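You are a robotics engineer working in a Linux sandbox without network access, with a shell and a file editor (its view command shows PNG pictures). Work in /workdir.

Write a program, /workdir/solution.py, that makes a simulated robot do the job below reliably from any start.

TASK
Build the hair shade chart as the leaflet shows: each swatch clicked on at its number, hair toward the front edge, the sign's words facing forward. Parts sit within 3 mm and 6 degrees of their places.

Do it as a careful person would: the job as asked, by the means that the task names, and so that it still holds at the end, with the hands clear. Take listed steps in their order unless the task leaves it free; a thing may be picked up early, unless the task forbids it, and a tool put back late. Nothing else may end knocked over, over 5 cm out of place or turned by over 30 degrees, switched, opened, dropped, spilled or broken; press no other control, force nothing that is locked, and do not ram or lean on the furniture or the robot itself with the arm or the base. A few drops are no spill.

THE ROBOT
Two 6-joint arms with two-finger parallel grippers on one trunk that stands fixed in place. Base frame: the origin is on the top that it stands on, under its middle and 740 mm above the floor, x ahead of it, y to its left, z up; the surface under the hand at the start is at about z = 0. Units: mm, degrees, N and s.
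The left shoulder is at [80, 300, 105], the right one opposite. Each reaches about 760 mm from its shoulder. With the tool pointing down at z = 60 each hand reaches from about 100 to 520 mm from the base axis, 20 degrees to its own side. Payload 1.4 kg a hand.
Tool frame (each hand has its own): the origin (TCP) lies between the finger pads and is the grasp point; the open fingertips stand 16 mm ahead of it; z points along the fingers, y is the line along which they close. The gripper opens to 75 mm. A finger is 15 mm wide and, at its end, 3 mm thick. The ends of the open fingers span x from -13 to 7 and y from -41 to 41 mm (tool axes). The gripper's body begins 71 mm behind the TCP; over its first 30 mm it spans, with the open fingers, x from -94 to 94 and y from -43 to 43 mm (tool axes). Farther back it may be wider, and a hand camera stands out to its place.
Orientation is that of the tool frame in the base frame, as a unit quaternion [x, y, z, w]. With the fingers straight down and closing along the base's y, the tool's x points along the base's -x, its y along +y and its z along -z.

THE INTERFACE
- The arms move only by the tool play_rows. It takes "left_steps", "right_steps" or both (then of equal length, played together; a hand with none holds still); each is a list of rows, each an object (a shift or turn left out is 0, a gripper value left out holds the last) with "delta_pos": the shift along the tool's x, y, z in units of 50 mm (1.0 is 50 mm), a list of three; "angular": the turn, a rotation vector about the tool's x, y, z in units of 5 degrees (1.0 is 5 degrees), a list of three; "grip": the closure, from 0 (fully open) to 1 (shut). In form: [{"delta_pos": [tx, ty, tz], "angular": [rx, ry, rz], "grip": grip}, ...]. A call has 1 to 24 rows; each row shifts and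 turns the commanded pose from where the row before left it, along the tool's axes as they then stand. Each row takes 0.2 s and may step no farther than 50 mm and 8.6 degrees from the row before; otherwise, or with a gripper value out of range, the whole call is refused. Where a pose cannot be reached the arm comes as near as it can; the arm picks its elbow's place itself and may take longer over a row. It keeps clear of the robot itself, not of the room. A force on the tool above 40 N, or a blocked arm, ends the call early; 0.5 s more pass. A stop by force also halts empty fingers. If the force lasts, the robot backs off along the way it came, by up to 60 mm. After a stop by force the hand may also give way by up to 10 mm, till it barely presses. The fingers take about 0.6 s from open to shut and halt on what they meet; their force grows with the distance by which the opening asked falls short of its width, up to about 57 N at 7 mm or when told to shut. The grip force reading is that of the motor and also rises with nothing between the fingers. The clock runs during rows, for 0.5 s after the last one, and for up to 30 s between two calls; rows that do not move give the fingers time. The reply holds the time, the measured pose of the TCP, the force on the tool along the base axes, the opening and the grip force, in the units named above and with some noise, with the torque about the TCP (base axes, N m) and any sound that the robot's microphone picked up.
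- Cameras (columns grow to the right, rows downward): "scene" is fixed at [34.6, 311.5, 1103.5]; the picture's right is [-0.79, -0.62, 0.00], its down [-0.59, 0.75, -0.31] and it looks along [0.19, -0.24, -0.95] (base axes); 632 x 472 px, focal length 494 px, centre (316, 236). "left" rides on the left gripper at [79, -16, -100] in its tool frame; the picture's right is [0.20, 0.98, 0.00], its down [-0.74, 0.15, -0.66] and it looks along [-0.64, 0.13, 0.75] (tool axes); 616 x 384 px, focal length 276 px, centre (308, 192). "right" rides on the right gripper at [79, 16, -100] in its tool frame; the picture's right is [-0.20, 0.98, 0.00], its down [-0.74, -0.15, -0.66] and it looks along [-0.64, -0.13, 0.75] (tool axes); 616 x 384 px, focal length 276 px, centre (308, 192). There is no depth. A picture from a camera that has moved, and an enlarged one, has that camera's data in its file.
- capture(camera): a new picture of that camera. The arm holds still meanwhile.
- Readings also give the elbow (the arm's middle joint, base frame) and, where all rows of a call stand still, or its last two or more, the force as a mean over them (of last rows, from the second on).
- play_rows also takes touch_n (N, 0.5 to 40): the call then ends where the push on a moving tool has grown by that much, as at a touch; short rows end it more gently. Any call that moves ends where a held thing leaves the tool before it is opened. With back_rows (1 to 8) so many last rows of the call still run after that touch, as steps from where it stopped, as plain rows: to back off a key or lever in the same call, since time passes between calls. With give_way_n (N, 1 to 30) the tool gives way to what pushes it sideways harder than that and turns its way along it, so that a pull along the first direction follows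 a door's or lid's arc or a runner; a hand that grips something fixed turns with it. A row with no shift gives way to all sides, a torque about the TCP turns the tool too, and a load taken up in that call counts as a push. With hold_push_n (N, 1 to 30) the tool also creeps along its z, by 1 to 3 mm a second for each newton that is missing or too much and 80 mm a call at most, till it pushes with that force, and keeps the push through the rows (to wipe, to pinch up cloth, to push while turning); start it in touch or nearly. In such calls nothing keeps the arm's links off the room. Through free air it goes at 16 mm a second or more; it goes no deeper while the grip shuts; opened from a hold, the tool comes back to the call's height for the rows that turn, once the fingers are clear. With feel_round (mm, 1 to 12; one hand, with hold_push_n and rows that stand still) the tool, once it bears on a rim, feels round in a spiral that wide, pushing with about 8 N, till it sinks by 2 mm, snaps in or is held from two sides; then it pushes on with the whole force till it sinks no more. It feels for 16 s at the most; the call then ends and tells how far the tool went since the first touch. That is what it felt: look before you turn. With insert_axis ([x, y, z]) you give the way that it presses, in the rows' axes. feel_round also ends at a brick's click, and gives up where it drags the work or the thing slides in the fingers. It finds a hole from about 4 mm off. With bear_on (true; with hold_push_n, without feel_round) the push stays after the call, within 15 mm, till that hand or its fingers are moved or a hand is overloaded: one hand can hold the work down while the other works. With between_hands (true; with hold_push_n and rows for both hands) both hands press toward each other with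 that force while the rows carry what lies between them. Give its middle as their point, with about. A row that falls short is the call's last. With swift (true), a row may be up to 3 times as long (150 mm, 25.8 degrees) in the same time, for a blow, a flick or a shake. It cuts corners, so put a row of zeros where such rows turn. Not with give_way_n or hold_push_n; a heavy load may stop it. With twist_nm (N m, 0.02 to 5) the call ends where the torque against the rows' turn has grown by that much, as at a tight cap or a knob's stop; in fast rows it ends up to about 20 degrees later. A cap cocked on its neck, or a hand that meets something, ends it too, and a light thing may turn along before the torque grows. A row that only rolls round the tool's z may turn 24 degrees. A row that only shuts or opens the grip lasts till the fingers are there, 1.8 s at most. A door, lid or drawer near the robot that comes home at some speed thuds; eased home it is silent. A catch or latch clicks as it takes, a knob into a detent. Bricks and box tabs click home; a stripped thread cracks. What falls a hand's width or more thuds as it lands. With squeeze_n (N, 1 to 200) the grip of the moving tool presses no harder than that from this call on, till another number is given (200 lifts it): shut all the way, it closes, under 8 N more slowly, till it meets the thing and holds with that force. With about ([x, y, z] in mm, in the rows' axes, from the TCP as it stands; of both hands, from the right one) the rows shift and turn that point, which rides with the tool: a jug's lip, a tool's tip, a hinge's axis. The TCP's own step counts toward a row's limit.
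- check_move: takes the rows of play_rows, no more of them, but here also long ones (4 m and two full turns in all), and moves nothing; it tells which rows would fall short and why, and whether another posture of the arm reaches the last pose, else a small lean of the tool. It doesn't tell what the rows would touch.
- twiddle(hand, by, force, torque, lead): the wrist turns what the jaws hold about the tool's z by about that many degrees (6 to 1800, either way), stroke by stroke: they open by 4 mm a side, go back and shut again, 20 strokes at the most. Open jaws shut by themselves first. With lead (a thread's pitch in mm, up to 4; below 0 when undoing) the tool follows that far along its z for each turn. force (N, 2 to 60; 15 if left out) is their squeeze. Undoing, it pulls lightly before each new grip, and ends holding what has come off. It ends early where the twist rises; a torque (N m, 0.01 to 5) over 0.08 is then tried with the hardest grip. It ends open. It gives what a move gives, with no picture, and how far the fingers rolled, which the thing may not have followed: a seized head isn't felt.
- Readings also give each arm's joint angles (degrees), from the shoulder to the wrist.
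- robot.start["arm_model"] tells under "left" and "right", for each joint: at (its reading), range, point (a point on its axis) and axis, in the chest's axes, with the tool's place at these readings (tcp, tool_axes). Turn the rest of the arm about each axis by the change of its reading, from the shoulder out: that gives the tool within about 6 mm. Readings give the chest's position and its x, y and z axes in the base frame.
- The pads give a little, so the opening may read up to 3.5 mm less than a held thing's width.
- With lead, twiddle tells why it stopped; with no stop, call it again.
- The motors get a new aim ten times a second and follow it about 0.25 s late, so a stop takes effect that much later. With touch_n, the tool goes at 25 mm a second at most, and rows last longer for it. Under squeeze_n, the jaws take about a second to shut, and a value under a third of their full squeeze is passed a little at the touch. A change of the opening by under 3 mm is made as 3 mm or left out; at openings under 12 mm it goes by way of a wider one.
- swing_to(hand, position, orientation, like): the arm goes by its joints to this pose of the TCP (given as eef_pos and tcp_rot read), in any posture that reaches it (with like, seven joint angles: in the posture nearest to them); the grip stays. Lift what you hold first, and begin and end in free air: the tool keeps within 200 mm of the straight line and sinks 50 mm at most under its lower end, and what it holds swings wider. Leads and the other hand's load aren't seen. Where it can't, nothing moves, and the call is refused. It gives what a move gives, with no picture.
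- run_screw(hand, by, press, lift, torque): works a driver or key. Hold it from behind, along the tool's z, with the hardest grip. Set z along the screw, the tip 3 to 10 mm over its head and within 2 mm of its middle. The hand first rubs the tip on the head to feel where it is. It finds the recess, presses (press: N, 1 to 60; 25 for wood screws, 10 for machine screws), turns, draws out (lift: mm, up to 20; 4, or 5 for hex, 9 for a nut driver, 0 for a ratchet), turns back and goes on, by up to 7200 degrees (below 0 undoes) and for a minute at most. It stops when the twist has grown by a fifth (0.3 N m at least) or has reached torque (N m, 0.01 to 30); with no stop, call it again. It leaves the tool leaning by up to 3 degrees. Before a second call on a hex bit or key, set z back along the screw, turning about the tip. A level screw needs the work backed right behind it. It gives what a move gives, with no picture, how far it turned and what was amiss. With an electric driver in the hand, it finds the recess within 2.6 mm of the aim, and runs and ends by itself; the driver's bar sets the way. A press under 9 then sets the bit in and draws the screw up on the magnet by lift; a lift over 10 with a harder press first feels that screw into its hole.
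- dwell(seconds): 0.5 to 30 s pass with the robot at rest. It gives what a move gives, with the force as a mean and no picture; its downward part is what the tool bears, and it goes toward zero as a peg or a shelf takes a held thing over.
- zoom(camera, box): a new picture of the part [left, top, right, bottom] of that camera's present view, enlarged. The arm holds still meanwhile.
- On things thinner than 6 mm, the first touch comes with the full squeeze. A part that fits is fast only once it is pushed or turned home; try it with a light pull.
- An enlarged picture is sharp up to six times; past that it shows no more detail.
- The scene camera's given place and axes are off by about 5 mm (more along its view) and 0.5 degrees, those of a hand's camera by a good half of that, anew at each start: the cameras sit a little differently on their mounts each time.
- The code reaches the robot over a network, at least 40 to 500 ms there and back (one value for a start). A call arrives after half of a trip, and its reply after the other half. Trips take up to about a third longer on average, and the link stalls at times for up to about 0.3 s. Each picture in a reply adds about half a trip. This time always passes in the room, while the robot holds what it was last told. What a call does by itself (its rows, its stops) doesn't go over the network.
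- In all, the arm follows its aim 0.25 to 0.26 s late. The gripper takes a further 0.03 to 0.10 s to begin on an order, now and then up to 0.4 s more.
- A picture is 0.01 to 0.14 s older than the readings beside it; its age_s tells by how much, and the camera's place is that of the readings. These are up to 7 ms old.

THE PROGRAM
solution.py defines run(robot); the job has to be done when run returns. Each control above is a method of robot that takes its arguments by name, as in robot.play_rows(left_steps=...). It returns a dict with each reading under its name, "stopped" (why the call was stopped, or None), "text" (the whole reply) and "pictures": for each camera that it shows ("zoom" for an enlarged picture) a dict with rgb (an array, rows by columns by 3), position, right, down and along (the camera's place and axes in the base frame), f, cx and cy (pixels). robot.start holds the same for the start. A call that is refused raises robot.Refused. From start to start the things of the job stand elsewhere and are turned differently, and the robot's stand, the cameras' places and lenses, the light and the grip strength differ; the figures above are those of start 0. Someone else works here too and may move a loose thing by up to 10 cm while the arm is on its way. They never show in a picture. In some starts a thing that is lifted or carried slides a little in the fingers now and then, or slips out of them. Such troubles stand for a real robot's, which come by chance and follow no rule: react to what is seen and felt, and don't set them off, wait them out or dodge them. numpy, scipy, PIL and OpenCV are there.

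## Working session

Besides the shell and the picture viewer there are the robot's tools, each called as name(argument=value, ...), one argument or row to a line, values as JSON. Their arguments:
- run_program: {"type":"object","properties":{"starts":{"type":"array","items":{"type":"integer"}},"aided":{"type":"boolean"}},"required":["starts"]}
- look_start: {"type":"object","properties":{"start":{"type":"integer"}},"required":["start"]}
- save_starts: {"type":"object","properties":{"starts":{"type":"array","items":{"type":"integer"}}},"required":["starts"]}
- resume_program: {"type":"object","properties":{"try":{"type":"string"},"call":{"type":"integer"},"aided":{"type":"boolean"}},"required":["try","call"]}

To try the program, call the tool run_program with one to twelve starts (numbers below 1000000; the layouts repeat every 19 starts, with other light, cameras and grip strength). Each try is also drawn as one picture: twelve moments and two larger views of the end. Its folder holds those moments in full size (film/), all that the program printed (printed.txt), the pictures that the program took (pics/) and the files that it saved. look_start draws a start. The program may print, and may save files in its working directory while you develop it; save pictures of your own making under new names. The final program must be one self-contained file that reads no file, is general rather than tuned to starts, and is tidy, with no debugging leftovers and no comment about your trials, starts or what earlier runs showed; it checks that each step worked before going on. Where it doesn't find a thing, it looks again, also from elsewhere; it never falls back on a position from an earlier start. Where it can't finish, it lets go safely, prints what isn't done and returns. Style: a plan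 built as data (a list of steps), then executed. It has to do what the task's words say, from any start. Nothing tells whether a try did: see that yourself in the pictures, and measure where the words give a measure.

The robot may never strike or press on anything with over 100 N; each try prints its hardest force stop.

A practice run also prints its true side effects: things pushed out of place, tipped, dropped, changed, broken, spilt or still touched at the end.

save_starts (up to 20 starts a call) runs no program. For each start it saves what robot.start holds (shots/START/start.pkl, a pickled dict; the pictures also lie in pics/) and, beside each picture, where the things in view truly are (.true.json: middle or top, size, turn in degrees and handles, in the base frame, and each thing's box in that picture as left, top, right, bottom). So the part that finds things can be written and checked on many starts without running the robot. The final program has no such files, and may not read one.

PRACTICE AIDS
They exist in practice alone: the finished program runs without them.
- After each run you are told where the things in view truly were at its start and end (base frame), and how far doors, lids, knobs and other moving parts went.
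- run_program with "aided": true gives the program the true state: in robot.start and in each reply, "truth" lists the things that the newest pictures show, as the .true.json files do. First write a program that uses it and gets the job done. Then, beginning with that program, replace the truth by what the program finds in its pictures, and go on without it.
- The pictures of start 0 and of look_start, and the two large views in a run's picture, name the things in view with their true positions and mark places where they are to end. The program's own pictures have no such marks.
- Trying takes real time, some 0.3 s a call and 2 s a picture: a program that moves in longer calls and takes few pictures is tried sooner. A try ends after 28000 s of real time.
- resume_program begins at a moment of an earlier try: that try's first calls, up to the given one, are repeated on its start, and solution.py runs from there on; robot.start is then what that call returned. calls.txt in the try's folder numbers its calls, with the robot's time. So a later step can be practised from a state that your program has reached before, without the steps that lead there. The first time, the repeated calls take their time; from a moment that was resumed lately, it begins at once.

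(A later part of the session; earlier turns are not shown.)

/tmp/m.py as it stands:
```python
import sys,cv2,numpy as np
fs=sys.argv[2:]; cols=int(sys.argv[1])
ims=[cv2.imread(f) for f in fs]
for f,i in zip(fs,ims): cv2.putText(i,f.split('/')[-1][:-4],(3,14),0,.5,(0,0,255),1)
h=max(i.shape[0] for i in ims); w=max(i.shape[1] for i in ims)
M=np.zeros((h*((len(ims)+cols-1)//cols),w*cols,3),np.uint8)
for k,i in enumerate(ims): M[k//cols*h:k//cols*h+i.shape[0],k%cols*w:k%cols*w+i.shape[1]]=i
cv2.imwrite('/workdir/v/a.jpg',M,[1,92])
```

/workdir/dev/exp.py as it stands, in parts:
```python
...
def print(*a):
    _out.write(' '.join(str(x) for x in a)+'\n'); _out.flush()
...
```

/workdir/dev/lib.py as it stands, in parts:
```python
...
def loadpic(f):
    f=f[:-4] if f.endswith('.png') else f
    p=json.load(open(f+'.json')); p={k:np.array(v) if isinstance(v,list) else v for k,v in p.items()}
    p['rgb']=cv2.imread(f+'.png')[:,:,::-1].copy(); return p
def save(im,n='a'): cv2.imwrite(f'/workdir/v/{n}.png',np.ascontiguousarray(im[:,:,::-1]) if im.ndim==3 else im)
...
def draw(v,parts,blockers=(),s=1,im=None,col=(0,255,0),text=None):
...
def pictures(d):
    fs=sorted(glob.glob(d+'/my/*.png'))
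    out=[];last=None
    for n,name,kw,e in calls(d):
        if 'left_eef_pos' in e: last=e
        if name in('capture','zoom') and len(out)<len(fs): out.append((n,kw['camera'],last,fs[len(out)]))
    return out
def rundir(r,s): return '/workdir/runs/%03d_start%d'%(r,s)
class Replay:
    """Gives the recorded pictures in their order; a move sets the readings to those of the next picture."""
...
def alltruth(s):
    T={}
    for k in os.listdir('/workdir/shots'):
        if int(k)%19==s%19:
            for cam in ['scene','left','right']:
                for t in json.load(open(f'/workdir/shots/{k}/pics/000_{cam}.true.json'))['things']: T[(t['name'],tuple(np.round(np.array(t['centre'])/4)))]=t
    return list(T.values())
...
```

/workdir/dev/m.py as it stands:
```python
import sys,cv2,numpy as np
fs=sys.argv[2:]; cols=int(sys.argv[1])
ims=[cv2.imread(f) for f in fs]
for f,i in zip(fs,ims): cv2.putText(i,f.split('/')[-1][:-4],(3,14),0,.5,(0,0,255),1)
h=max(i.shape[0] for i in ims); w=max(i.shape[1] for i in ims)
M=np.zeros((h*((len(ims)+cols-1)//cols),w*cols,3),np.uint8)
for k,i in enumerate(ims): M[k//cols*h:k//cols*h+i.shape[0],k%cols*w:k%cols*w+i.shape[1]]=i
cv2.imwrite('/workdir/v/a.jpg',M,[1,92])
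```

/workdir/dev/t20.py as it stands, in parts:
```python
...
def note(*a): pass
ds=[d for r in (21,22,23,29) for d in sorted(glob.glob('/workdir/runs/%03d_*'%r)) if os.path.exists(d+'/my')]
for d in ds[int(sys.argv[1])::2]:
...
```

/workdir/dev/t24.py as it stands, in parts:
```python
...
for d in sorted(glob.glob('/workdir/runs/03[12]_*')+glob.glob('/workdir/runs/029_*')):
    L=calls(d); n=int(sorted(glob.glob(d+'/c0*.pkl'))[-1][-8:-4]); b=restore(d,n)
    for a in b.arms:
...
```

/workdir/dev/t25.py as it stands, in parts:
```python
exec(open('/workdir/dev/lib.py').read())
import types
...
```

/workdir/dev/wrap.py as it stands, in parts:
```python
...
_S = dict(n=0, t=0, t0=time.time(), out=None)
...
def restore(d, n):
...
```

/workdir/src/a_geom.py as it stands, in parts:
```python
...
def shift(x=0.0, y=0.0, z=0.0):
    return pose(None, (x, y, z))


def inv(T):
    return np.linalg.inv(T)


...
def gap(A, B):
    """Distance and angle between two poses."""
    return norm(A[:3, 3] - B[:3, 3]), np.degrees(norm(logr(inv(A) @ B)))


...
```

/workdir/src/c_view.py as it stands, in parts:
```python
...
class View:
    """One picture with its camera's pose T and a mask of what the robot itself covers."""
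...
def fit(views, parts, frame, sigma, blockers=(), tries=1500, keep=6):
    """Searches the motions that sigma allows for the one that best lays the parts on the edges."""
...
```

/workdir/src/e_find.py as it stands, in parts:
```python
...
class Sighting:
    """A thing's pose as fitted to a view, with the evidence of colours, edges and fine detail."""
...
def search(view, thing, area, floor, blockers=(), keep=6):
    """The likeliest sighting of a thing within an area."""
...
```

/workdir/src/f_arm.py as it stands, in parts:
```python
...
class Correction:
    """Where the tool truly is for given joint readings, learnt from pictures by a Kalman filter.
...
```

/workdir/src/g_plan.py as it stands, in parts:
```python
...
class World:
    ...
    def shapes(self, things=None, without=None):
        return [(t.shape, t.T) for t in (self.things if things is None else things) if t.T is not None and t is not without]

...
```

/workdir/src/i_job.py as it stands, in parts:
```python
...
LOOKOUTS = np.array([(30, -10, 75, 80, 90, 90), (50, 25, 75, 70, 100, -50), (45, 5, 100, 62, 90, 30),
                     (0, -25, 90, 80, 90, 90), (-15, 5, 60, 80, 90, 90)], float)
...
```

```bash
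cd /workdir; ls v/w925553; python3 dev/m.py 3 $(ls v/w925553/*cal.jpg | head -12)
```

```text
c0000.pkl
l.txt
s.txt
s0014_cal.jpg
s0016_cal.jpg
s0018_cal.jpg
s0020_cal.jpg
s0022_cal.jpg
s0026_cal.jpg
s0027_cal.jpg
s0033_cal.jpg
s0035_cal.jpg
s0037_cal.jpg
scene.pkl
```

View /workdir/v/a.jpg

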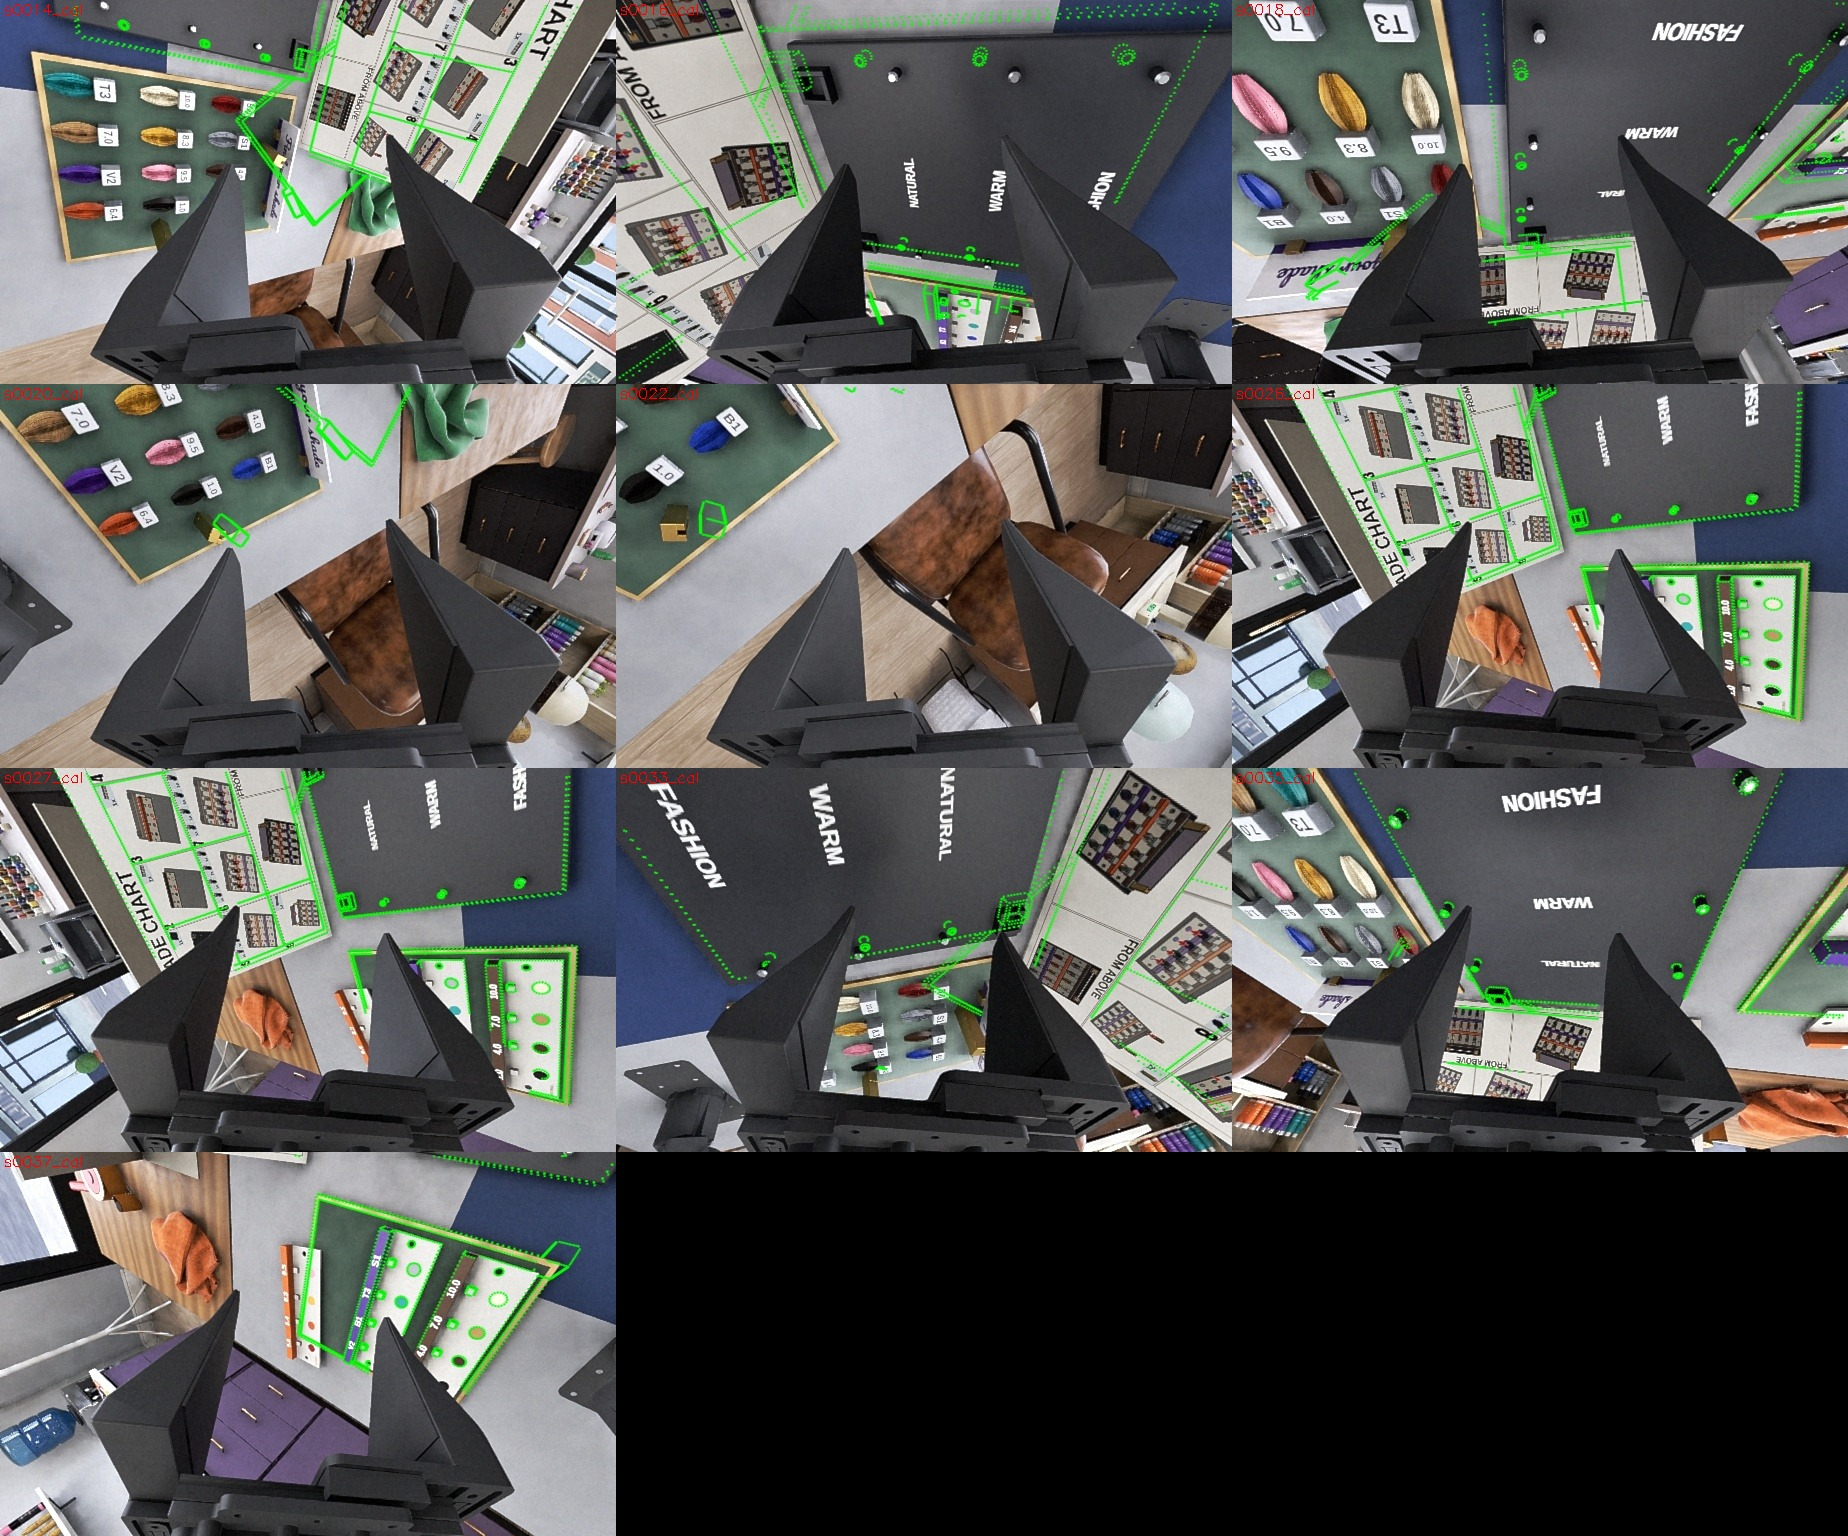

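```bash
cd /workdir; cat > /tmp/a.py <<'E'
exec(open('/workdir/dev/lib.py').read())
for s in range(19):
    tr=alltruth(s); b=[t for t in tr if 'base' in t['name']][0]
    print(s,np.round(b['centre'][:2]),b.get('turn_deg',b.get('turn')),[(t['name'][:8],np.round(np.subtract(t['centre'],b['centre'])[:2]).tolist()) for t in tr if 'tray' in t['name'] or 'leaflet' in t['name']])
print(b)
d=rundir(33,925553); _S['robot']=Replay(d,0); b=restore('/workdir/v/w925553',0); w=b.world; v=b.eyes.scene
t=w.trays[1]
for dx in (-10,0,10):
    s=Sighting(v,t,w.base.T@shift(-13+dx,-298),(10,10,0,0,0,2),tries=3000); print(s.T[:3,3],s.paint,s.edges,s.shown,s.evidence)
im=draw(v,[(t.shape,s.T),(w.base.shape,w.base.T)],s=2); save(im)
E
python3 /tmp/a.py; grep -h "find .* tray" runs/03[123]_*/out.txt | awk '$1<20' | cut -c1-100 | head -40
```

```text
0 [346.  61.] None []
1 [339. 110.] None []
2 [330.  70.] None []
3 [341.  93.] None []
4 [345.  85.] None []
5 [341.  60.] None []
6 [343.  55.] None []
7 [348.  92.] None []
8 [347.  56.] None []
9 [295. 102.] None []
10 [355.  52.] None []
11 [337.  48.] None []
12 [336.  15.] None []
13 [332.  13.] None []
14 [350.  13.] None []
15 [338.  38.] None []
16 [345.  15.] None []
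17 [339.  67.] None []
18 [346.  69.] None []
{'name': 'chart base', 'centre': [346.0, 69.0, 15.0], 'size': [260.0, 296.0, 29.0], 'yaw': -89.0, 'tilt': 0, 'foot_top_z': [0.0, 29.0], 'box': [597, 124, 616, 168]}
[ 362.35 -240.26    0.  ] 0.20960597033540385 0.31491355035886126 0.6885007278020379 -0.42548047930573485
[ 364.16 -243.18    0.  ] 0.21578329514628417 0.3759551236756707 0.6899563318777293 -0.3582615811780451
[ 371.18 -244.44    0.  ] 0.19909066003947534 0.33688173158291246 0.6826783114992722 -0.4140276083776122
17 14   find left tray [324.37 378.83 -0. ] 0 0 [0.53 0.78 1. 0.36]
17 14   find right tray [ 328.83 -241.3 -0. ] 1 0 [0.56 0.71 1. 0.33]
16 14   find left tray [278.2 437.25 0. ] 0 0 [0.49 0.72 0.97 0.26]
16 14   find right tray [ 280.94 -184.17 0. ] 0 0 [0.64 0.76 0.99 0.46]
17 14   find left tray [332.96 390.38 0. ] 0 0 [0.51 0.69 1. 0.24]
17 14   find right tray [ 334.85 -223.75 -0. ] 0 0 [0.53 0.73 1. 0.3 ]
16 15   find left tray [333.25 382.13 0. ] 0 0 [0.55 0.77 1. 0.37]
16 15   find right tray [ 331.93 -238.57 -0. ] 0 0 [0.62 0.77 1. 0.44]
17 15   find left tray [333.93 374.85 -0. ] 0 0 [0.52 0.73 1. 0.3 ]
17 15   find right tray [ 330.01 -245.17 -0. ] 0 0 [0.64 0.71 1. 0.41]
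15 14   find left tray [328.13 391.03 -0. ] 0 0 [0.45 0.69 1. 0.19]
15 14   find right tray [ 332.79 -227.81 -0. ] 0 0 [0.57 0.61 1. 0.23]
17 15   find left tray [323.4 432.72 0. ] 0 0 [0.55 0.68 1. 0.28]
17 15   find right tray [ 322.89 -190.15 -0. ] -3 0 [0.67 0.74 1. 0.46]
16 16   find left tray [329.81 387.41 0. ] 0 0 [0.51 0.7 1. 0.26]
16 16   find right tray [ 331.31 -233.48 -0. ] 0 0 [0.61 0.7 1. 0.36]
16 16   find left tray [338.09 383.82 -0. ] -1 0 [0.59 0.77 1. 0.41]
16 16   find right tray [ 334. -240.8 0. ] 0 0 [0.64 0.71 1. 0.4 ]
16 15   find left tray [331.32 385.82 0. ] 0 0 [0.39 0.71 1. 0.16]
16 15   find right tray [ 329.43 -235. -0. ] 1 0 [0.61 0.69 1. 0.35]
15 15   find left tray [327.58 382.03 0. ] 0 0 [0.51 0.69 1. 0.25]
15 15   find right tray [ 329.89 -239.13 -0. ] 0 0 [0.59 0.71 1. 0.35]
16 14   find left tray [339.95 359.42 0. ] 0 0 [0.53 0.7 1. 0.29]
16 14   find right tray [ 332.11 -294.58 0. ] 0 0 [0.6 0.77 1. 0.42]
16 16   find left tray [329.02 380.6 -0. ] 0 0 [0.58 0.77 1. 0.4 ]
16 16   find right tray [ 328.83 -240.76 0. ] 0 0 [0.6 0.75 1. 0.4 ]
14 16   find left tray [338.16 369.44 -0. ] 0 0 [0.42 0.74 1. 0.21]
14 16   find right tray [ 335.25 -248.28 -0. ] 0 0 [0.51 0.7 1. 0.26]
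16 16   find left tray [340.72 379.39 -0. ] 1 0 [0.61 0.76 1. 0.42]
16 16   find right tray [ 342.29 -242.86 -0. ] 0 0 [0.62 0.72 1. 0.39]
16 15   find left tray [327.15 356.08 -0. ] 1 0 [0.58 0.75 1. 0.38]
16 15   find right tray [ 327.62 -294.27 0. ] 0 0 [0.63 0.7 1. 0.38]
17 16   find left tray [334.31 327.62 -0. ] 0 0 [0.52 0.69 1. 0.26]
17 16   find right tray [ 335.82 -292.2 -0. ] 0 0 [0.61 0.73 1. 0.39]
9 15   find left tray [359.77 384.67 -0. ] 1 0 [0.37 0.66 0.96 0.08]
9 15   find right tray [702.76 -24.04 -0. ] 0 0 [ 0.23 0.51 0.3 -0.22]
```

View /workdir/v/a.png

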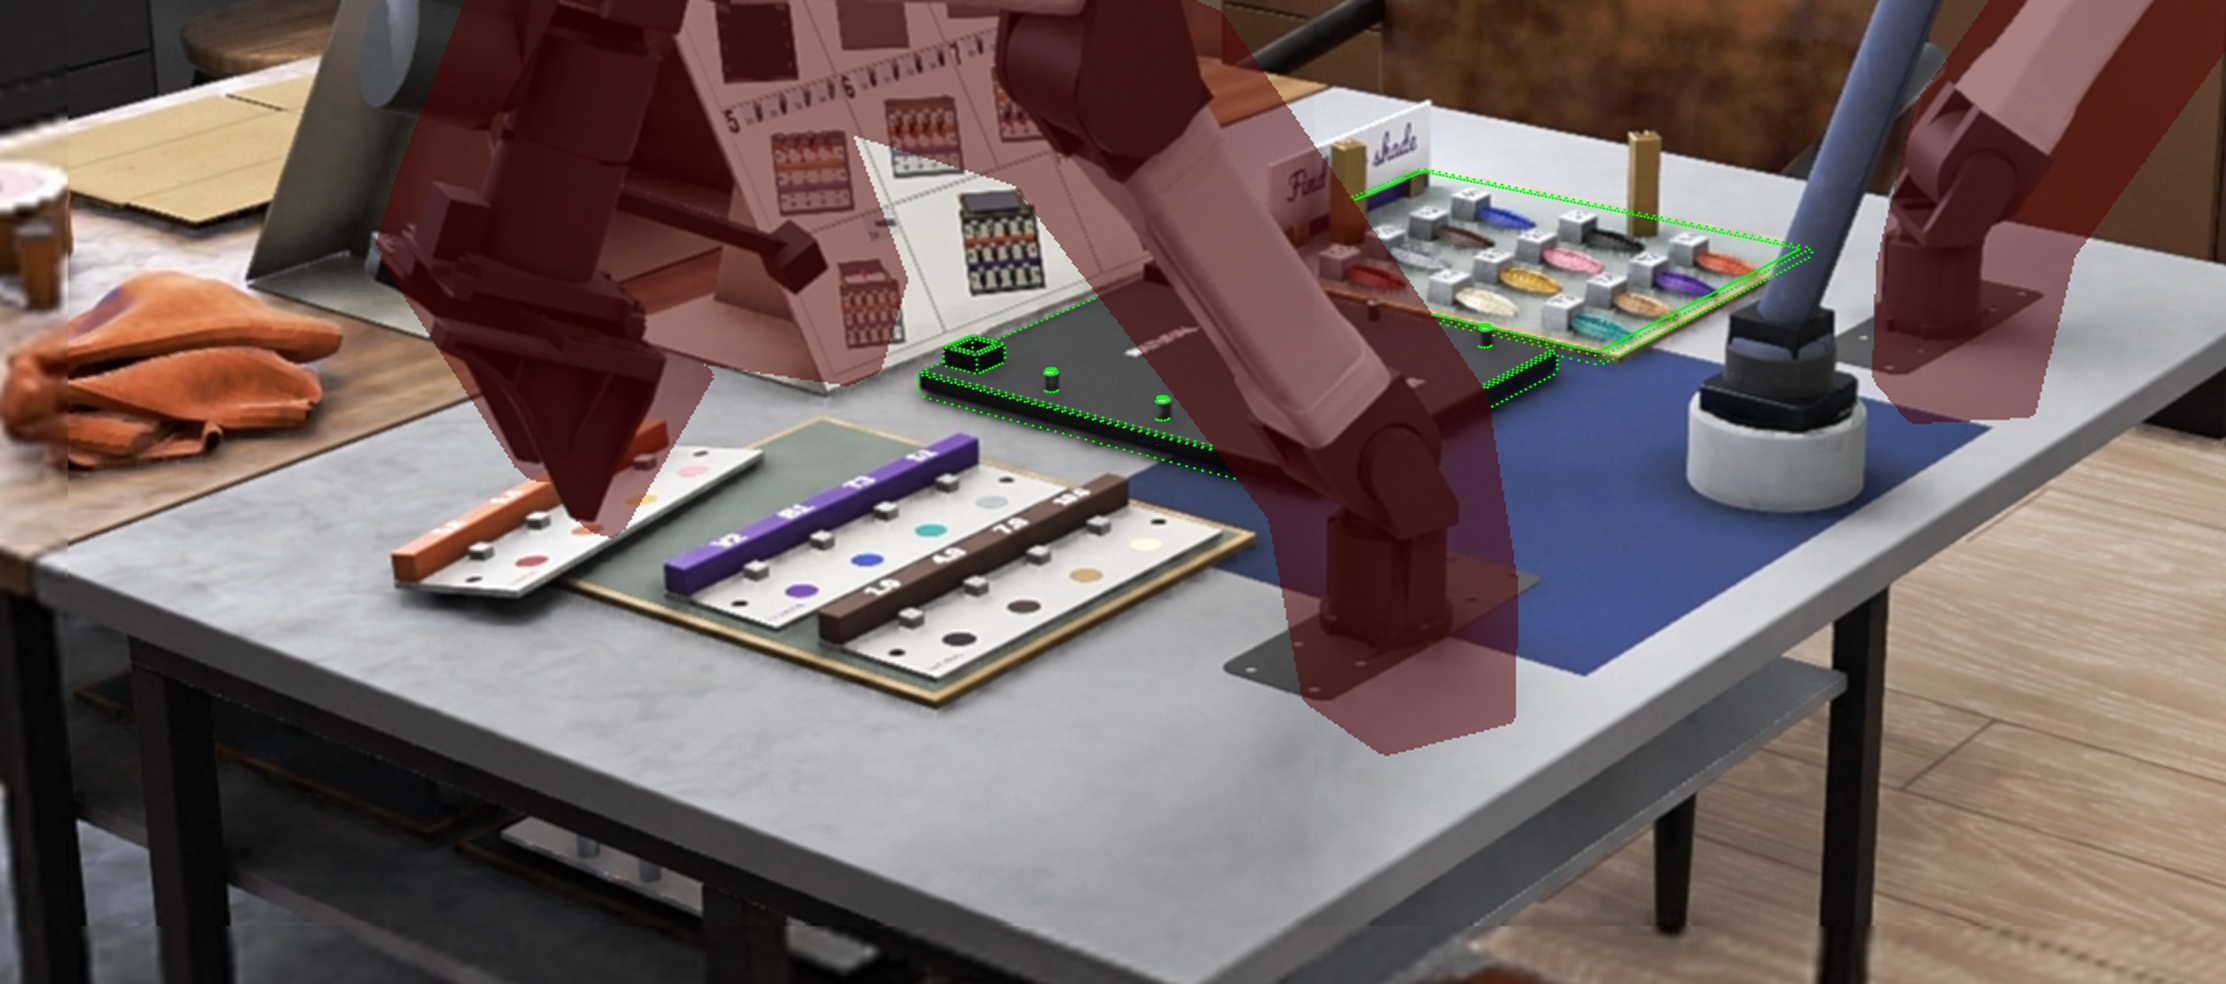

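```bash
cd /workdir; cat dev/wrap.py; cat > dev/t26.py <<'E'
exec(open('/workdir/dev/lib.py').read())
def note(*a): pass
ds=[d for r in (23,29,31,32,33) for d in sorted(glob.glob('/workdir/runs/%03d_*'%r)) if os.path.exists(d+'/my') and '925553' not in d]
for d in ds[int(sys.argv[1])::2]:
    R=_S['robot']=Replay(d,0); n=int(sorted(glob.glob(d+'/c0*.pkl'))[0][-8:-4])
    try: b=restore(d,n)
    except Exception as e: print(d,repr(e)); continue
    w=b.world; out=[]
    for arm in b.arms:
        P=[p for p in pictures(d) if p[1]==arm.hand and 'zoom' not in p[3]]
        for k in range(3):
            for p in P:
                b.link.state=p[2]
                if np.abs(arm.q-LOOKOUTS[k]).max()<4: break
            b.link.view=lambda *a: View(loadpic(p[3]))
            good=arm.correction; arm.fix=np.eye(4); ref=arm.tool; arm.correction=Correction(arm.chain)
            view,tool,doubt=arm.view(),arm.tool,arm.correction.doubt(arm.q); arm.correction=good
            sigma=np.sqrt(np.diag(doubt))+(0.8,0.8,0.8,.2,.2,.2); o='%2.0f>'%gap(ref,tool)[0]
            for lm in (w.things,[w.base,w.leaflet]):
                f=fit([view],w.shapes(lm),tool,sigma,(),int(sys.argv[2]),int(sys.argv[3]))
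                e=gap(ref,inv(f.move)@tool)[0]
                o+='%2.0f/%.2f%s '%(e,f.score,'*' if e>6 else ' ')
            out.append(o)
    print(d[-12:],'| '.join(out),flush=True)
print(sigma)
E
export OMP_NUM_THREADS=1; time (python3 dev/t26.py 0 40000 10 > /tmp/o0 & python3 dev/t26.py 1 40000 10 > /tmp/o1; wait); cat /tmp/o0 /tmp/o1
```

```text
# ---- development harness
import os, pickle, time, traceback, glob, io
np.set_printoptions(precision=2, suppress=True, linewidth=200)
_S = dict(n=0, t=0, t0=time.time(), out=None)
def note(*a):
    if _S['out'] is None: _S['out'] = open('out.txt', 'w')
    _S['out'].write('%d %.0f ' % (_S['n'], _S['t']) + ' '.join(' '.join(str(x).split()) if isinstance(x, np.ndarray) else str(x) for x in a) + '\n'); _S['out'].flush()
def called(name, arguments, reply):
    _S['n'] += 1; _S['t'] = reply.get('t', _S['t'])
    extra = {k: v for k, v in reply.items() if not k.startswith(('left', 'right', 'chest', 'stopped in', 'stops so')) and k not in ('t', 'text', 'pictures') and v}
    if extra and (name not in ('capture', 'zoom') or 'heard' in extra): note('   !!', extra)
    if name in ('capture', 'zoom'):
        os.makedirs('my', exist_ok=True); k = 'zoom' if name == 'zoom' else arguments['camera']; p = reply['pictures'][k]; f = 'my/%04d_%s' % (_S['n'], k)
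        cv2.imwrite(f + '.png', np.ascontiguousarray(np.asarray(p['rgb'], np.uint8)[:, :, ::-1]), [cv2.IMWRITE_PNG_COMPRESSION, 1])
        __import__('json').dump({a: np.asarray(b).tolist() for a, b in p.items() if a != 'rgb'}, open(f + '.json', 'w'))
    if _S['n'] == 1: pickle.dump(_S['robot'].start, open('start.pkl', 'wb'))
    with open('log.pkl', 'ab') as f: pickle.dump((_S['n'], name, arguments, {k: v for k, v in reply.items() if k != 'pictures'}), f)
def snap(tag, v, parts, more=()):
    im = v.rgb.copy()
    for ps, bl, col in ((parts, more, (0, 255, 0)), (more, (), (255, 0, 255))):
        if ps:
            uv = v.project(v.outline(ps, bl)[0])
            for u in uv[v.shows(uv)]: cv2.circle(im, tuple(int(x) for x in np.rint(u * 16)), 8, col, -1, cv2.LINE_AA, 4)
    cv2.imwrite('s%04d_%s.jpg' % (_S['n'], tag), im[:, :, ::-1])
def record(kind, eyes, view, thing, arm=None):
    with open('sights.pkl', 'ab') as f: pickle.dump(dict(kind=kind, n=_S['n'], VT=view.T, covered=cv2.imencode('.png', view.covered)[1], name=thing.name, world={t.name: (t.T, t.seated) for t in eyes.world.things}, tool=arm and arm.tool, first=arm and arm.first_hold), f)
def spy(arm, tag):
    if _S.get('spy'):
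        Q = app(inv(arm.mount), PINCH + (0, 0, 6)); c = np.round(Q[:2] / Q[2] * 276 + (308, 192)); arm.link.call('zoom', camera=arm.hand, box=np.r_[c - (102.5, 64), c + (102.5, 64)].tolist())
        with open('spy.pkl', 'ab') as f: pickle.dump(dict(tag=tag, n=_S['n'], name=arm.held.name, hand=arm.hand, mount=arm.mount, tool=arm.tool, hold=arm.hold, first=arm.first_hold, width=arm.width), f)
class _P(pickle.Pickler):
    def persistent_id(s, o):
        if o is _S.get('robot', _S): return 'robot'
        if isinstance(o, type) and globals().get(o.__name__) is o and o.__name__ != 'Rotation': return o.__name__
class _U(pickle.Unpickler):
    def persistent_load(s, k): return _S.get('robot') if k == 'robot' else globals()[k]
def checkpoint(b, tag):
    note('== CHECKPOINT', tag, 'real %.0f cpu %.0f rss %d' % (time.time() - _S['t0'], time.process_time(), __import__('resource').getrusage(0).ru_maxrss/1024))
    sc = b.eyes.scene
    if sc is not None and not os.path.exists('scene.pkl'):
        c = copy.copy(sc); c.soft = None; c._edge_maps = None; c._likeness = {}; c.rgb = cv2.imencode('.jpg', sc.rgb, [1, 97])[1]; _P(open('scene.pkl', 'wb')).dump(c)
    b.eyes.scene = None
    kept = [t.clues for t in b.world.things]
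    for t in b.world.things:
        if t.seated or not isinstance(t, Post): t.clues = []
        for v, _ in t.clues: v._edge_maps = None; v._likeness = {}
    with open('c%04d.pkl' % _S['n'], 'wb') as f: _P(f).dump(b)
    b.eyes.scene = sc
    for t, c in zip(b.world.things, kept): t.clues = c
def restore(d, n):
    b = _U(open('%s/c%04d.pkl' % (d, n), 'rb')).load()
    c = b.eyes.scene = _U(open(d + '/scene.pkl', 'rb')).load(); c.rgb = cv2.imdecode(c.rgb, 1); c.soft = cv2.GaussianBlur(c.rgb.astype(np.float32), (0, 0), 0.7)
    for old, new in zip(b.world.parts, [p for s in make_plan() for p in s.parts]):
        for k, v in vars(new).items():
            if k in ('entry', 'paint') or not hasattr(old, k): setattr(old, k, v)
    w = b.world
    if not hasattr(w, 'holder'): w.holder = w.fixtures[1:]
    return b
cv2.setNumThreads(1)
023_start101  9> 2/0.70   2/0.66  |  7> 0/0.74   1/0.73  |  5> 0/0.74   0/0.67  |  7> 1/0.67   4/0.55  |  5> 3/0.59   0/0.57  |  6> 0/0.68   1/0.61  
023_start105 19> 1/0.71   3/0.66  | 17> 2/0.72   2/0.71  | 18> 0/0.74   1/0.62  | 11> 1/0.76   2/0.66  | 14> 0/0.63   3/0.64  | 14> 0/0.78   1/0.70  
023_start112  6> 1/0.67   2/0.61  |  7> 0/0.69   1/0.67  |  5> 0/0.72   0/0.66  |  6> 3/0.76   5/0.69  | 10> 0/0.65   0/0.64  |  5> 0/0.77   1/0.67  
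029_start119 10> 1/0.72   1/0.69  | 10> 0/0.73   1/0.67  | 11> 0/0.78   1/0.69  | 12> 0/0.75   4/0.66  | 11> 0/0.69   3/0.64  | 11> 0/0.75   1/0.69  
029_start124 18> 1/0.72   3/0.67  | 19> 0/0.74   3/0.70  | 19> 0/0.75   3/0.64  | 11> 0/0.75   4/0.64  | 16> 0/0.64   0/0.62  | 15> 0/0.76   1/0.69  
_start220022 17> 1/0.63   1/0.56  | 17> 3/0.65   2/0.57  | 17> 0/0.66   1/0.59  | 20> 0/0.78   8/0.66* | 20> 0/0.66   3/0.63  | 21> 0/0.75   1/0.67  
031_start137 17> 4/0.73   4/0.68  | 15> 0/0.74   4/0.71  | 16> 0/0.77   0/0.71  | 11> 1/0.76  10/0.66* | 11> 3/0.66   2/0.62  | 10> 0/0.75   1/0.64  
031_start143 15> 1/0.69   5/0.63  |  9> 2/0.68   2/0.68  | 10> 0/0.71   1/0.58  | 16> 0/0.67   2/0.56  | 11> 0/0.58   3/0.57  |  9> 0/0.69   2/0.60  
031_start151  6> 1/0.67   2/0.61  |  9> 0/0.72   4/0.68  |  8> 0/0.72   0/0.63  | 13> 0/0.72  13/0.60* | 12> 0/0.61   3/0.59  | 13> 0/0.73   1/0.64  
032_start153 12> 2/0.72   4/0.68  |  8> 0/0.73   3/0.70  | 11> 0/0.78   1/0.73  |  9> 1/0.82  12/0.73* | 13> 0/0.65   5/0.62  | 11> 0/0.76   2/0.65  
032_start157  2> 2/0.69   2/0.65  |  7> 0/0.68   3/0.69  |  5> 0/0.75   1/0.69  |  4> 0/0.77  15/0.68* |  2> 0/0.65   3/0.63  |  2> 0/0.77   1/0.69  
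032_start160  6> 1/0.71   2/0.65  |  6> 2/0.72   1/0.69  |  7> 0/0.74   1/0.68  | 12> 1/0.64  10/0.53* |  8> 0/0.58   0/0.54  |  8> 0/0.67   1/0.57  
_start319963  4> 1/0.71   2/0.67  |  8> 0/0.72   2/0.68  |  7> 0/0.75   1/0.69  |  6> 3/0.73  14/0.65* |  9> 0/0.58   0/0.56  |  8> 0/0.71   2/0.60  
_start777518 11> 1/0.74   2/0.70  |  7> 0/0.76   4/0.73  |  9> 0/0.79   1/0.71  |  8> 1/0.78   3/0.65  |  7> 0/0.67   1/0.64  |  5> 0/0.78   1/0.74  
_start923204 11> 1/0.72   3/0.65  | 15> 0/0.75   4/0.75  | 13> 0/0.78   0/0.69  |  9> 0/0.64   2/0.52  | 12> 0/0.67   1/0.63  |  7> 0/0.67   1/0.55  
[16.87 16.33 12.85  2.55  3.17  2.88]
023_start102 14> 1/0.73   2/0.69  |  9> 3/0.74   1/0.73  | 11> 0/0.75   1/0.69  | 19> 0/0.74   7/0.65* | 22> 0/0.54   3/0.53  | 22> 0/0.71   3/0.57  
023_start106 15> 3/0.59  10/0.53* | 14> 3/0.66   7/0.53* | 15> 1/0.63   3/0.62  |  6> 1/0.68  13/0.45* | 11> 4/0.52   4/0.54  |  9> 1/0.66   5/0.64  
/023_start60 11> 1/0.74   2/0.72  | 13> 0/0.74   2/0.65  | 12> 0/0.76   2/0.69  |  6> 1/0.76   6/0.64  | 11> 0/0.58   1/0.54  |  8> 0/0.68   2/0.59  
029_start123 12> 3/0.56   4/0.54  | 14> 0/0.61   4/0.56  | 10> 1/0.62   2/0.52  | 11> 0/0.69  22/0.63* |  7> 0/0.48   1/0.48  |  6> 0/0.59  19/0.50* 
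029_start132 14> 2/0.70   7/0.63* | 12> 0/0.73   3/0.74  |  9> 0/0.79   0/0.72  | 18> 0/0.77  11/0.68* | 20> 0/0.62   3/0.62  | 18> 0/0.78   1/0.70  
_start440044 24> 3/0.57  19/0.55* | 25> 0/0.65   8/0.55* | 26> 0/0.62  10/0.67* | 15> 1/0.65  33/0.56* | 15> 6/0.47   6/0.47* | 10> 1/0.57   9/0.51* 
031_start142  9> 1/0.65   1/0.61  | 14> 1/0.68   1/0.65  | 11> 0/0.68   1/0.61  | 10> 3/0.78  11/0.70* |  3> 0/0.65   2/0.59  |  4> 0/0.69   1/0.58  
031_start150  8> 2/0.62   2/0.56  |  7> 0/0.67   4/0.65  |  7> 0/0.67   1/0.63  |  6> 0/0.74   8/0.66* |  1> 3/0.65   2/0.63  |  3> 0/0.75   1/0.66  
_start440044 14> 1/0.74   2/0.71  | 10> 0/0.75   4/0.68  |  9> 0/0.77   1/0.76  | 15> 0/0.73  10/0.60* | 18> 0/0.65   1/0.59  | 17> 0/0.71   1/0.61  
032_start154 13> 3/0.70   2/0.66  |  6> 0/0.73   1/0.71  | 10> 0/0.73   1/0.69  |  9> 3/0.78  14/0.71* |  2> 0/0.63   3/0.64  |  4> 0/0.76   1/0.68  
032_start159 12> 2/0.75   4/0.72  | 11> 0/0.78   1/0.79  | 12> 0/0.78   1/0.73  |  7> 0/0.72   7/0.62* |  7> 0/0.60   1/0.55  |  8> 0/0.73   2/0.60  
032_start166 17> 1/0.60   3/0.53  | 17> 0/0.63   4/0.58  | 15> 0/0.63   1/0.52  | 19> 0/0.72   5/0.61  | 23> 0/0.68   0/0.67  | 21> 0/0.73   1/0.62  
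_start448335 15> 0/0.72   6/0.61* | 12> 0/0.73   1/0.66  | 14> 0/0.75   1/0.64  | 12> 1/0.72   3/0.56  | 16> 0/0.63   0/0.61  | 14> 0/0.69   1/0.59  
_start861643 11> 1/0.73   3/0.70  |  7> 0/0.75   1/0.74  | 10> 0/0.77   1/0.71  | 10> 0/0.73   2/0.62  |  4> 0/0.69   0/0.68  |  9> 0/0.71   1/0.66  
[16.86 16.33 12.85  2.54  3.17  2.88]
real	4m0.764s
user	7m30.533s
sys	0m1.139s
```

```bash
cd /workdir; cat > dev/st.py <<'E'
import re,sys,glob,numpy as np
np.set_printoptions(precision=1,suppress=True,linewidth=200)
rows={}
for d in sorted(sum((glob.glob('/workdir/runs/%s_*'%a) for a in sys.argv[2:]),[])):
    if '925553' in d and '033' in d: continue
    for l in open(d+'/out.txt').read().splitlines():
        if ' move ' in l: mv=re.sub(r'.*move (\w+).*grip (\[.*?\]).*',r'\1 \2',l)
        if 'in hand' in l: name=re.search(r'in hand (.*?) \[',l).group(1)
        if 'DOWN' in l and re.search(sys.argv[1],name):
            m=np.array([float(x) for x in re.findall(r'-?[\d.]+',re.search(r'\[\[.*?\]\]',l).group(0))]).reshape(-1,3)
            rows.setdefault((name,d[14:]),[]).append((m,mv))
for (name,d),L in sorted(rows.items()):
    if 'swatch' in name and len(L)<3: continue
    print(name,d,len(L),L[0][1],L[-1][0].ravel(),'|',*[m[:,2].round() for m,_ in L[:-1][:9]])
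print(np.bincount([len(L) for L in rows.values()]))
E
python3 dev/st.py strip 029 031 032 033;  python3 dev/st.py swatch 031 032 033; python3 dev/st.py post 031 032 033 | tail -1;  python3 dev/st.py sign 031 032 033 | tail -1
```

```text
fashion strip 029_start119 1 left [ 0. -0.13 -0.99] [ 0.2 -0.4 -0.7  0.2 -0.4 -1.7] |
fashion strip 029_start123 1 left [ 0. -0. -1.] [ 0.  -0.7 -0.  -0.  -0.7 -0.6] |
fashion strip 029_start124 1 left [ 0. -0.13 -0.99] [-0.1 -1.3  0.1 -1.2 -1.2 -0.1] |
fashion strip 029_start132 1 left [ 0. -0.13 -0.99] [ 0.3 -0.1  0.5 -0.3 -0.1 -0.4] |
fashion strip 029_start220022 1 left [ 0. -0.26 -0.97] [-0.1 -0.4  0.6  0.2 -0.4 -0.6] |
fashion strip 029_start440044 1 left [ 0. -0.13 -0.99] [ 0.2 -1.1  0.4  0.5 -1.1 -0.8] |
fashion strip 031_start137 1 left [ 0. -0.26 -0.97] [ 0.8 -0.1  0.4  0.9 -0.2 -0.3] |
fashion strip 031_start142 1 left [ 0. -0. -1.] [-0.7  0.  -0.6 -0.  -0.  -0.3] |
fashion strip 031_start143 1 left [ 0. -0.26 -0.97] [-0.2 -0.4  0.4  0.1 -0.4 -0.5] |
fashion strip 031_start150 1 left [ 0. -0.26 -0.97] [ 0.4 -0.5 -0.2  0.4 -0.5 -0.6] |
fashion strip 031_start151 1 left [ 0. -0.38 -0.92] [-0.1  0.4 -0.4 -1.6  0.4 -0.3] |
fashion strip 031_start440044 1 left [ 0. -0.26 -0.97] [ 0.4 -0.9  0.1  0.1 -0.9  0.1] |
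fashion strip 032_start153 1 left [ 0. -0.13 -0.99] [ 0.6 -0.3  0.4 -0.1 -0.3 -1. ] |
fashion strip 032_start154 1 left [ 0. -0.26 -0.97] [-0.  -0.5 -0.   0.3 -0.5 -0.1] |
fashion strip 032_start157 1 left [ 0. -0.26 -0.97] [ 0.2 -0.8 -0.3  0.2 -0.8 -0.7] |
fashion strip 032_start159 1 left [ 0. -0.26 -0.97] [ 0.7  0.  -0.  -0.2  0.  -0.2] |
fashion strip 032_start160 1 left [ 0. -0.26 -0.97] [ 0.5  0.1 -0.3 -0.1  0.2 -0.6] |
fashion strip 032_start166 1 left [ 0. -0.13 -0.99] [-0.8  0.1 -0.3 -0.5  0.1 -0.8] |
fashion strip 033_start319963 1 left [ 0. -0.26 -0.97] [-0.6  0.4 -0.  -0.8  0.4 -0.5] |
fashion strip 033_start448335 1 left [ 0. -0.13 -0.99] [ 1.  -0.1 -0.2  0.4 -0.1 -0.1] |
fashion strip 033_start777518 1 left [ 0. -0.26 -0.97] [ 0.1 -0.1 -0.6 -0.6 -0.1 -0.5] |
fashion strip 033_start861643 1 left [ 0. -0.13 -0.99] [ 0.5  0.3 -0.1 -0.2  0.3 -0.3] |
fashion strip 033_start923204 1 left [ 0. -0.13 -0.99] [-0.2 -0.1 -0.3 -0.4 -0.1 -1.1] |
natural strip 029_start119 1 left [ 0. -0.13 -0.99] [-0.1  0.8 -0.1 -1.1  0.8 -0.8] |
natural strip 029_start123 1 left [ 0. 0. -1.] [-0.8  0.6 -1.8 -0.3  0.6 -0.8] |
natural strip 029_start124 1 left [ 0. -0.26 -0.97] [-0.4  0.1 -0.4  0.3  0.1 -0.8] |
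natural strip 029_start132 3 left [ 0. -0.13 -0.99] [-0.1  0.1  0.9 -1.   0.1  0.8] | [14. 12.] [14. 12.]
natural strip 029_start220022 1 left [ 0. -0.13 -0.99] [-0.3 -1.  -0.4  0.3 -1.  -1.6] |
natural strip 029_start440044 1 left [ 0. -0.13 -0.99] [-0.5 -0.1 -0.3  0.  -0.1 -2.2] |
natural strip 031_start137 1 left [ 0. -0.13 -0.99] [-0.  -0.1 -0.5 -0.9 -0.1 -0.7] |
natural strip 031_start142 1 left [ 0. -0.13 -0.99] [-1.4  0.2 -1.  -1.1  0.2 -0.6] |
natural strip 031_start143 1 left [ 0. -0.26 -0.97] [ 0.3 -0.5 -0.7  0.6 -0.5 -1.4] |
natural strip 031_start150 1 left [ 0. -0.13 -0.99] [-0.4 -0.3 -0.4 -1.  -0.3 -1.4] |
natural strip 031_start151 1 left [ 0. -0.13 -0.99] [ 0.1 -0.2 -1.1 -0.9 -0.2 -1.4] |
natural strip 031_start440044 1 left [ 0. -0.13 -0.99] [-0.4 -0.  -0.4 -0.4 -0.  -1.6] |
natural strip 032_start153 1 left [ 0. -0.13 -0.99] [ 0.2  0.5  0.1  0.3  0.5 -0.8] |
natural strip 032_start154 1 left [ 0. -0.13 -0.99] [ 0.1 -1.  -0.8  0.4 -1.  -2.9] |
natural strip 032_start157 1 left [ 0. -0.13 -0.99] [-0.7 -0.1 -0.  -0.1 -0.1 -1.1] |
natural strip 032_start159 1 left [ 0. -0.13 -0.99] [ 1.1 -0.2 -0.3  0.8 -0.2 -1.6] |
natural strip 032_start160 1 left [ 0. -0.13 -0.99] [-0.6 -1.3 -1.3  0.  -1.4 -2.9] |
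natural strip 032_start166 1 left [ 0. -0.13 -0.99] [-0.3 -0.  -0.6 -0.4 -0.  -0.3] |
natural strip 033_start319963 1 left [ 0. -0.13 -0.99] [ 0.  -0.4 -0.1 -0.1 -0.4 -1.5] |
natural strip 033_start448335 21 left [ 0. -0.13 -0.99] [-0.4  1.   0.2 -1.6  1.  -0.8] | [8. 6.] [12. 10.] [12.  9.] [12. 10.] [11. 10.] [12. 10.] [12. 11.] [13. 10.] [12. 10.]
natural strip 033_start777518 1 left [ 0. -0.13 -0.99] [-0.3  0.  -0.2 -0.6  0.  -0.6] |
natural strip 033_start861643 2 left [ 0. -0.26 -0.97] [-0.3 -0.5  0.2  0.1 -0.6 -2.7] | [5. 4.]
natural strip 033_start923204 1 left [ 0. -0.26 -0.97] [ 0.  -0.3 -0.2  0.2 -0.3 -1.8] |
warm strip 029_start119 1 left [ 0. -0.26 -0.97] [ 0.2 -0.5 -0.5 -0.5 -0.5 -1.3] |
warm strip 029_start123 1 left [ 0. -0.13 -0.99] [-0.7 -0.1 -0.6 -0.7 -0.1 -0.7] |
warm strip 029_start124 1 left [ 0. -0. -1.] [-0.3  0.5 -0.4 -0.1  0.5 -0.9] |
warm strip 029_start132 1 left [ 0. -0.26 -0.97] [ 0.   0.2 -0.4 -0.3  0.2 -1.3] |
warm strip 029_start220022 1 left [ 0. -0.13 -0.99] [ 0.4  0.1 -0.6  0.5  0.1 -0.9] |
warm strip 029_start440044 1 left [ 0. -0.13 -0.99] [-0.3  0.2 -0.8 -0.2  0.2 -1.1] |
warm strip 031_start137 1 left [ 0. -0.13 -0.99] [ 0.2 -0.5 -0.2 -0.  -0.5 -0.9] |
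warm strip 031_start142 1 left [ 0. -0.13 -0.99] [-0.2 -0.6 -0.5  0.3 -0.6 -1. ] |
warm strip 031_start143 1 left [ 0. -0. -1.] [-1.   0.3 -0.7  0.1  0.3 -0.6] |
warm strip 031_start150 1 left [ 0. -0. -1.] [-0.2 -0.3 -0.3  0.2 -0.4 -1. ] |
warm strip 031_start151 1 left [ 0. -0.26 -0.97] [ 1.4  0.   0.4  0.6  0.  -0.9] |
warm strip 031_start440044 1 left [ 0. -0.13 -0.99] [ 0.   0.3 -0.5 -0.1  0.3 -0.5] |
warm strip 032_start153 1 left [ 0. 0.26 -0.97] [-0.   0.8 -1.  -0.2  0.8 -1.4] |
warm strip 032_start154 1 left [ 0. -0.13 -0.99] [-0.8 -0.4 -0.5 -0.1 -0.4 -1.4] |
warm strip 032_start157 1 left [ 0. -0.26 -0.97] [ 0.2 -0.3 -0.8 -0.2 -0.3 -1.2] |
warm strip 032_start159 1 left [ 0. -0.26 -0.97] [-0.4 -0.5 -0.8 -0.1 -0.5 -1.5] |
warm strip 032_start160 1 left [ 0. -0.26 -0.97] [ 0.9 -0.4  0.   0.4 -0.4 -0.8] |
warm strip 032_start166 1 left [ 0. -0.13 -0.99] [ 0.  -0.4  0.2 -1.1 -0.4 -1.3] |
warm strip 033_start319963 1 left [ 0. -0.13 -0.99] [-0.3 -0.4 -0.8 -0.1 -0.4 -1.3] |
warm strip 033_start448335 1 left [ 0. -0.13 -0.99] [ 0.  -0.1  0.3  0.1 -0.1 -0.7] |
warm strip 033_start777518 1 left [ 0. -0.26 -0.97] [-0.2 -0.3 -0.8 -0.3 -0.3 -0.8] |
warm strip 033_start861643 1 left [ 0. -0.26 -0.97] [ 0.5 -0.6  0.1  0.3 -0.6 -0.9] |
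warm strip 033_start923204 1 left [ 0. -0.13 -0.99] [-0.1 -0.5 -0.2 -0.2 -0.5 -1.2] |
[ 0 66  1  1  0  0  0  0  0  0  0  0  0  0  0  0  0  0  0  0  0  1]
swatch 1.0 032_start166 3 right [ 0.5 0. -0.87] [0.5 0.2 1. ] | [3.] [3.]
swatch 1.0 033_start448335 3 right [ 0.5 0. -0.87] [ 0.8 -0.2  1.1] | [5.] [4.]
swatch 6.4 032_start159 4 right [ 0.38 0. -0.92] [0.  0.9 0.8] | [4.] [4.] [4.]
swatch 6.4 033_start861643 9 right [-0.13 0. -0.99] [0.2 0.4 0.1] | [3.] [3.] [4.] [3.] [4.] [5.] [5.] [5.]
swatch 7.0 031_start151 4 right [ 0.26 0. -0.97] [-0.3  0.8  0.4] | [3.] [4.] [4.]
swatch B1 033_start319963 9 right [ 0.26 0. -0.97] [0.  0.4 1.3] | [6.] [6.] [6.] [6.] [5.] [8.] [5.] [5.]
swatch V2 032_start166 10 right [-0.13 0. -0.99] [-1.1  0.4  2. ] | [3.] [3.] [3.] [5.] [3.] [6.] [3.] [5.] [3.]
[  0 176  21   2   2   0   0   0   0   2   1]
[ 0 30  1  0  0  1  0  0  0  2]
[ 0  0 17]
```

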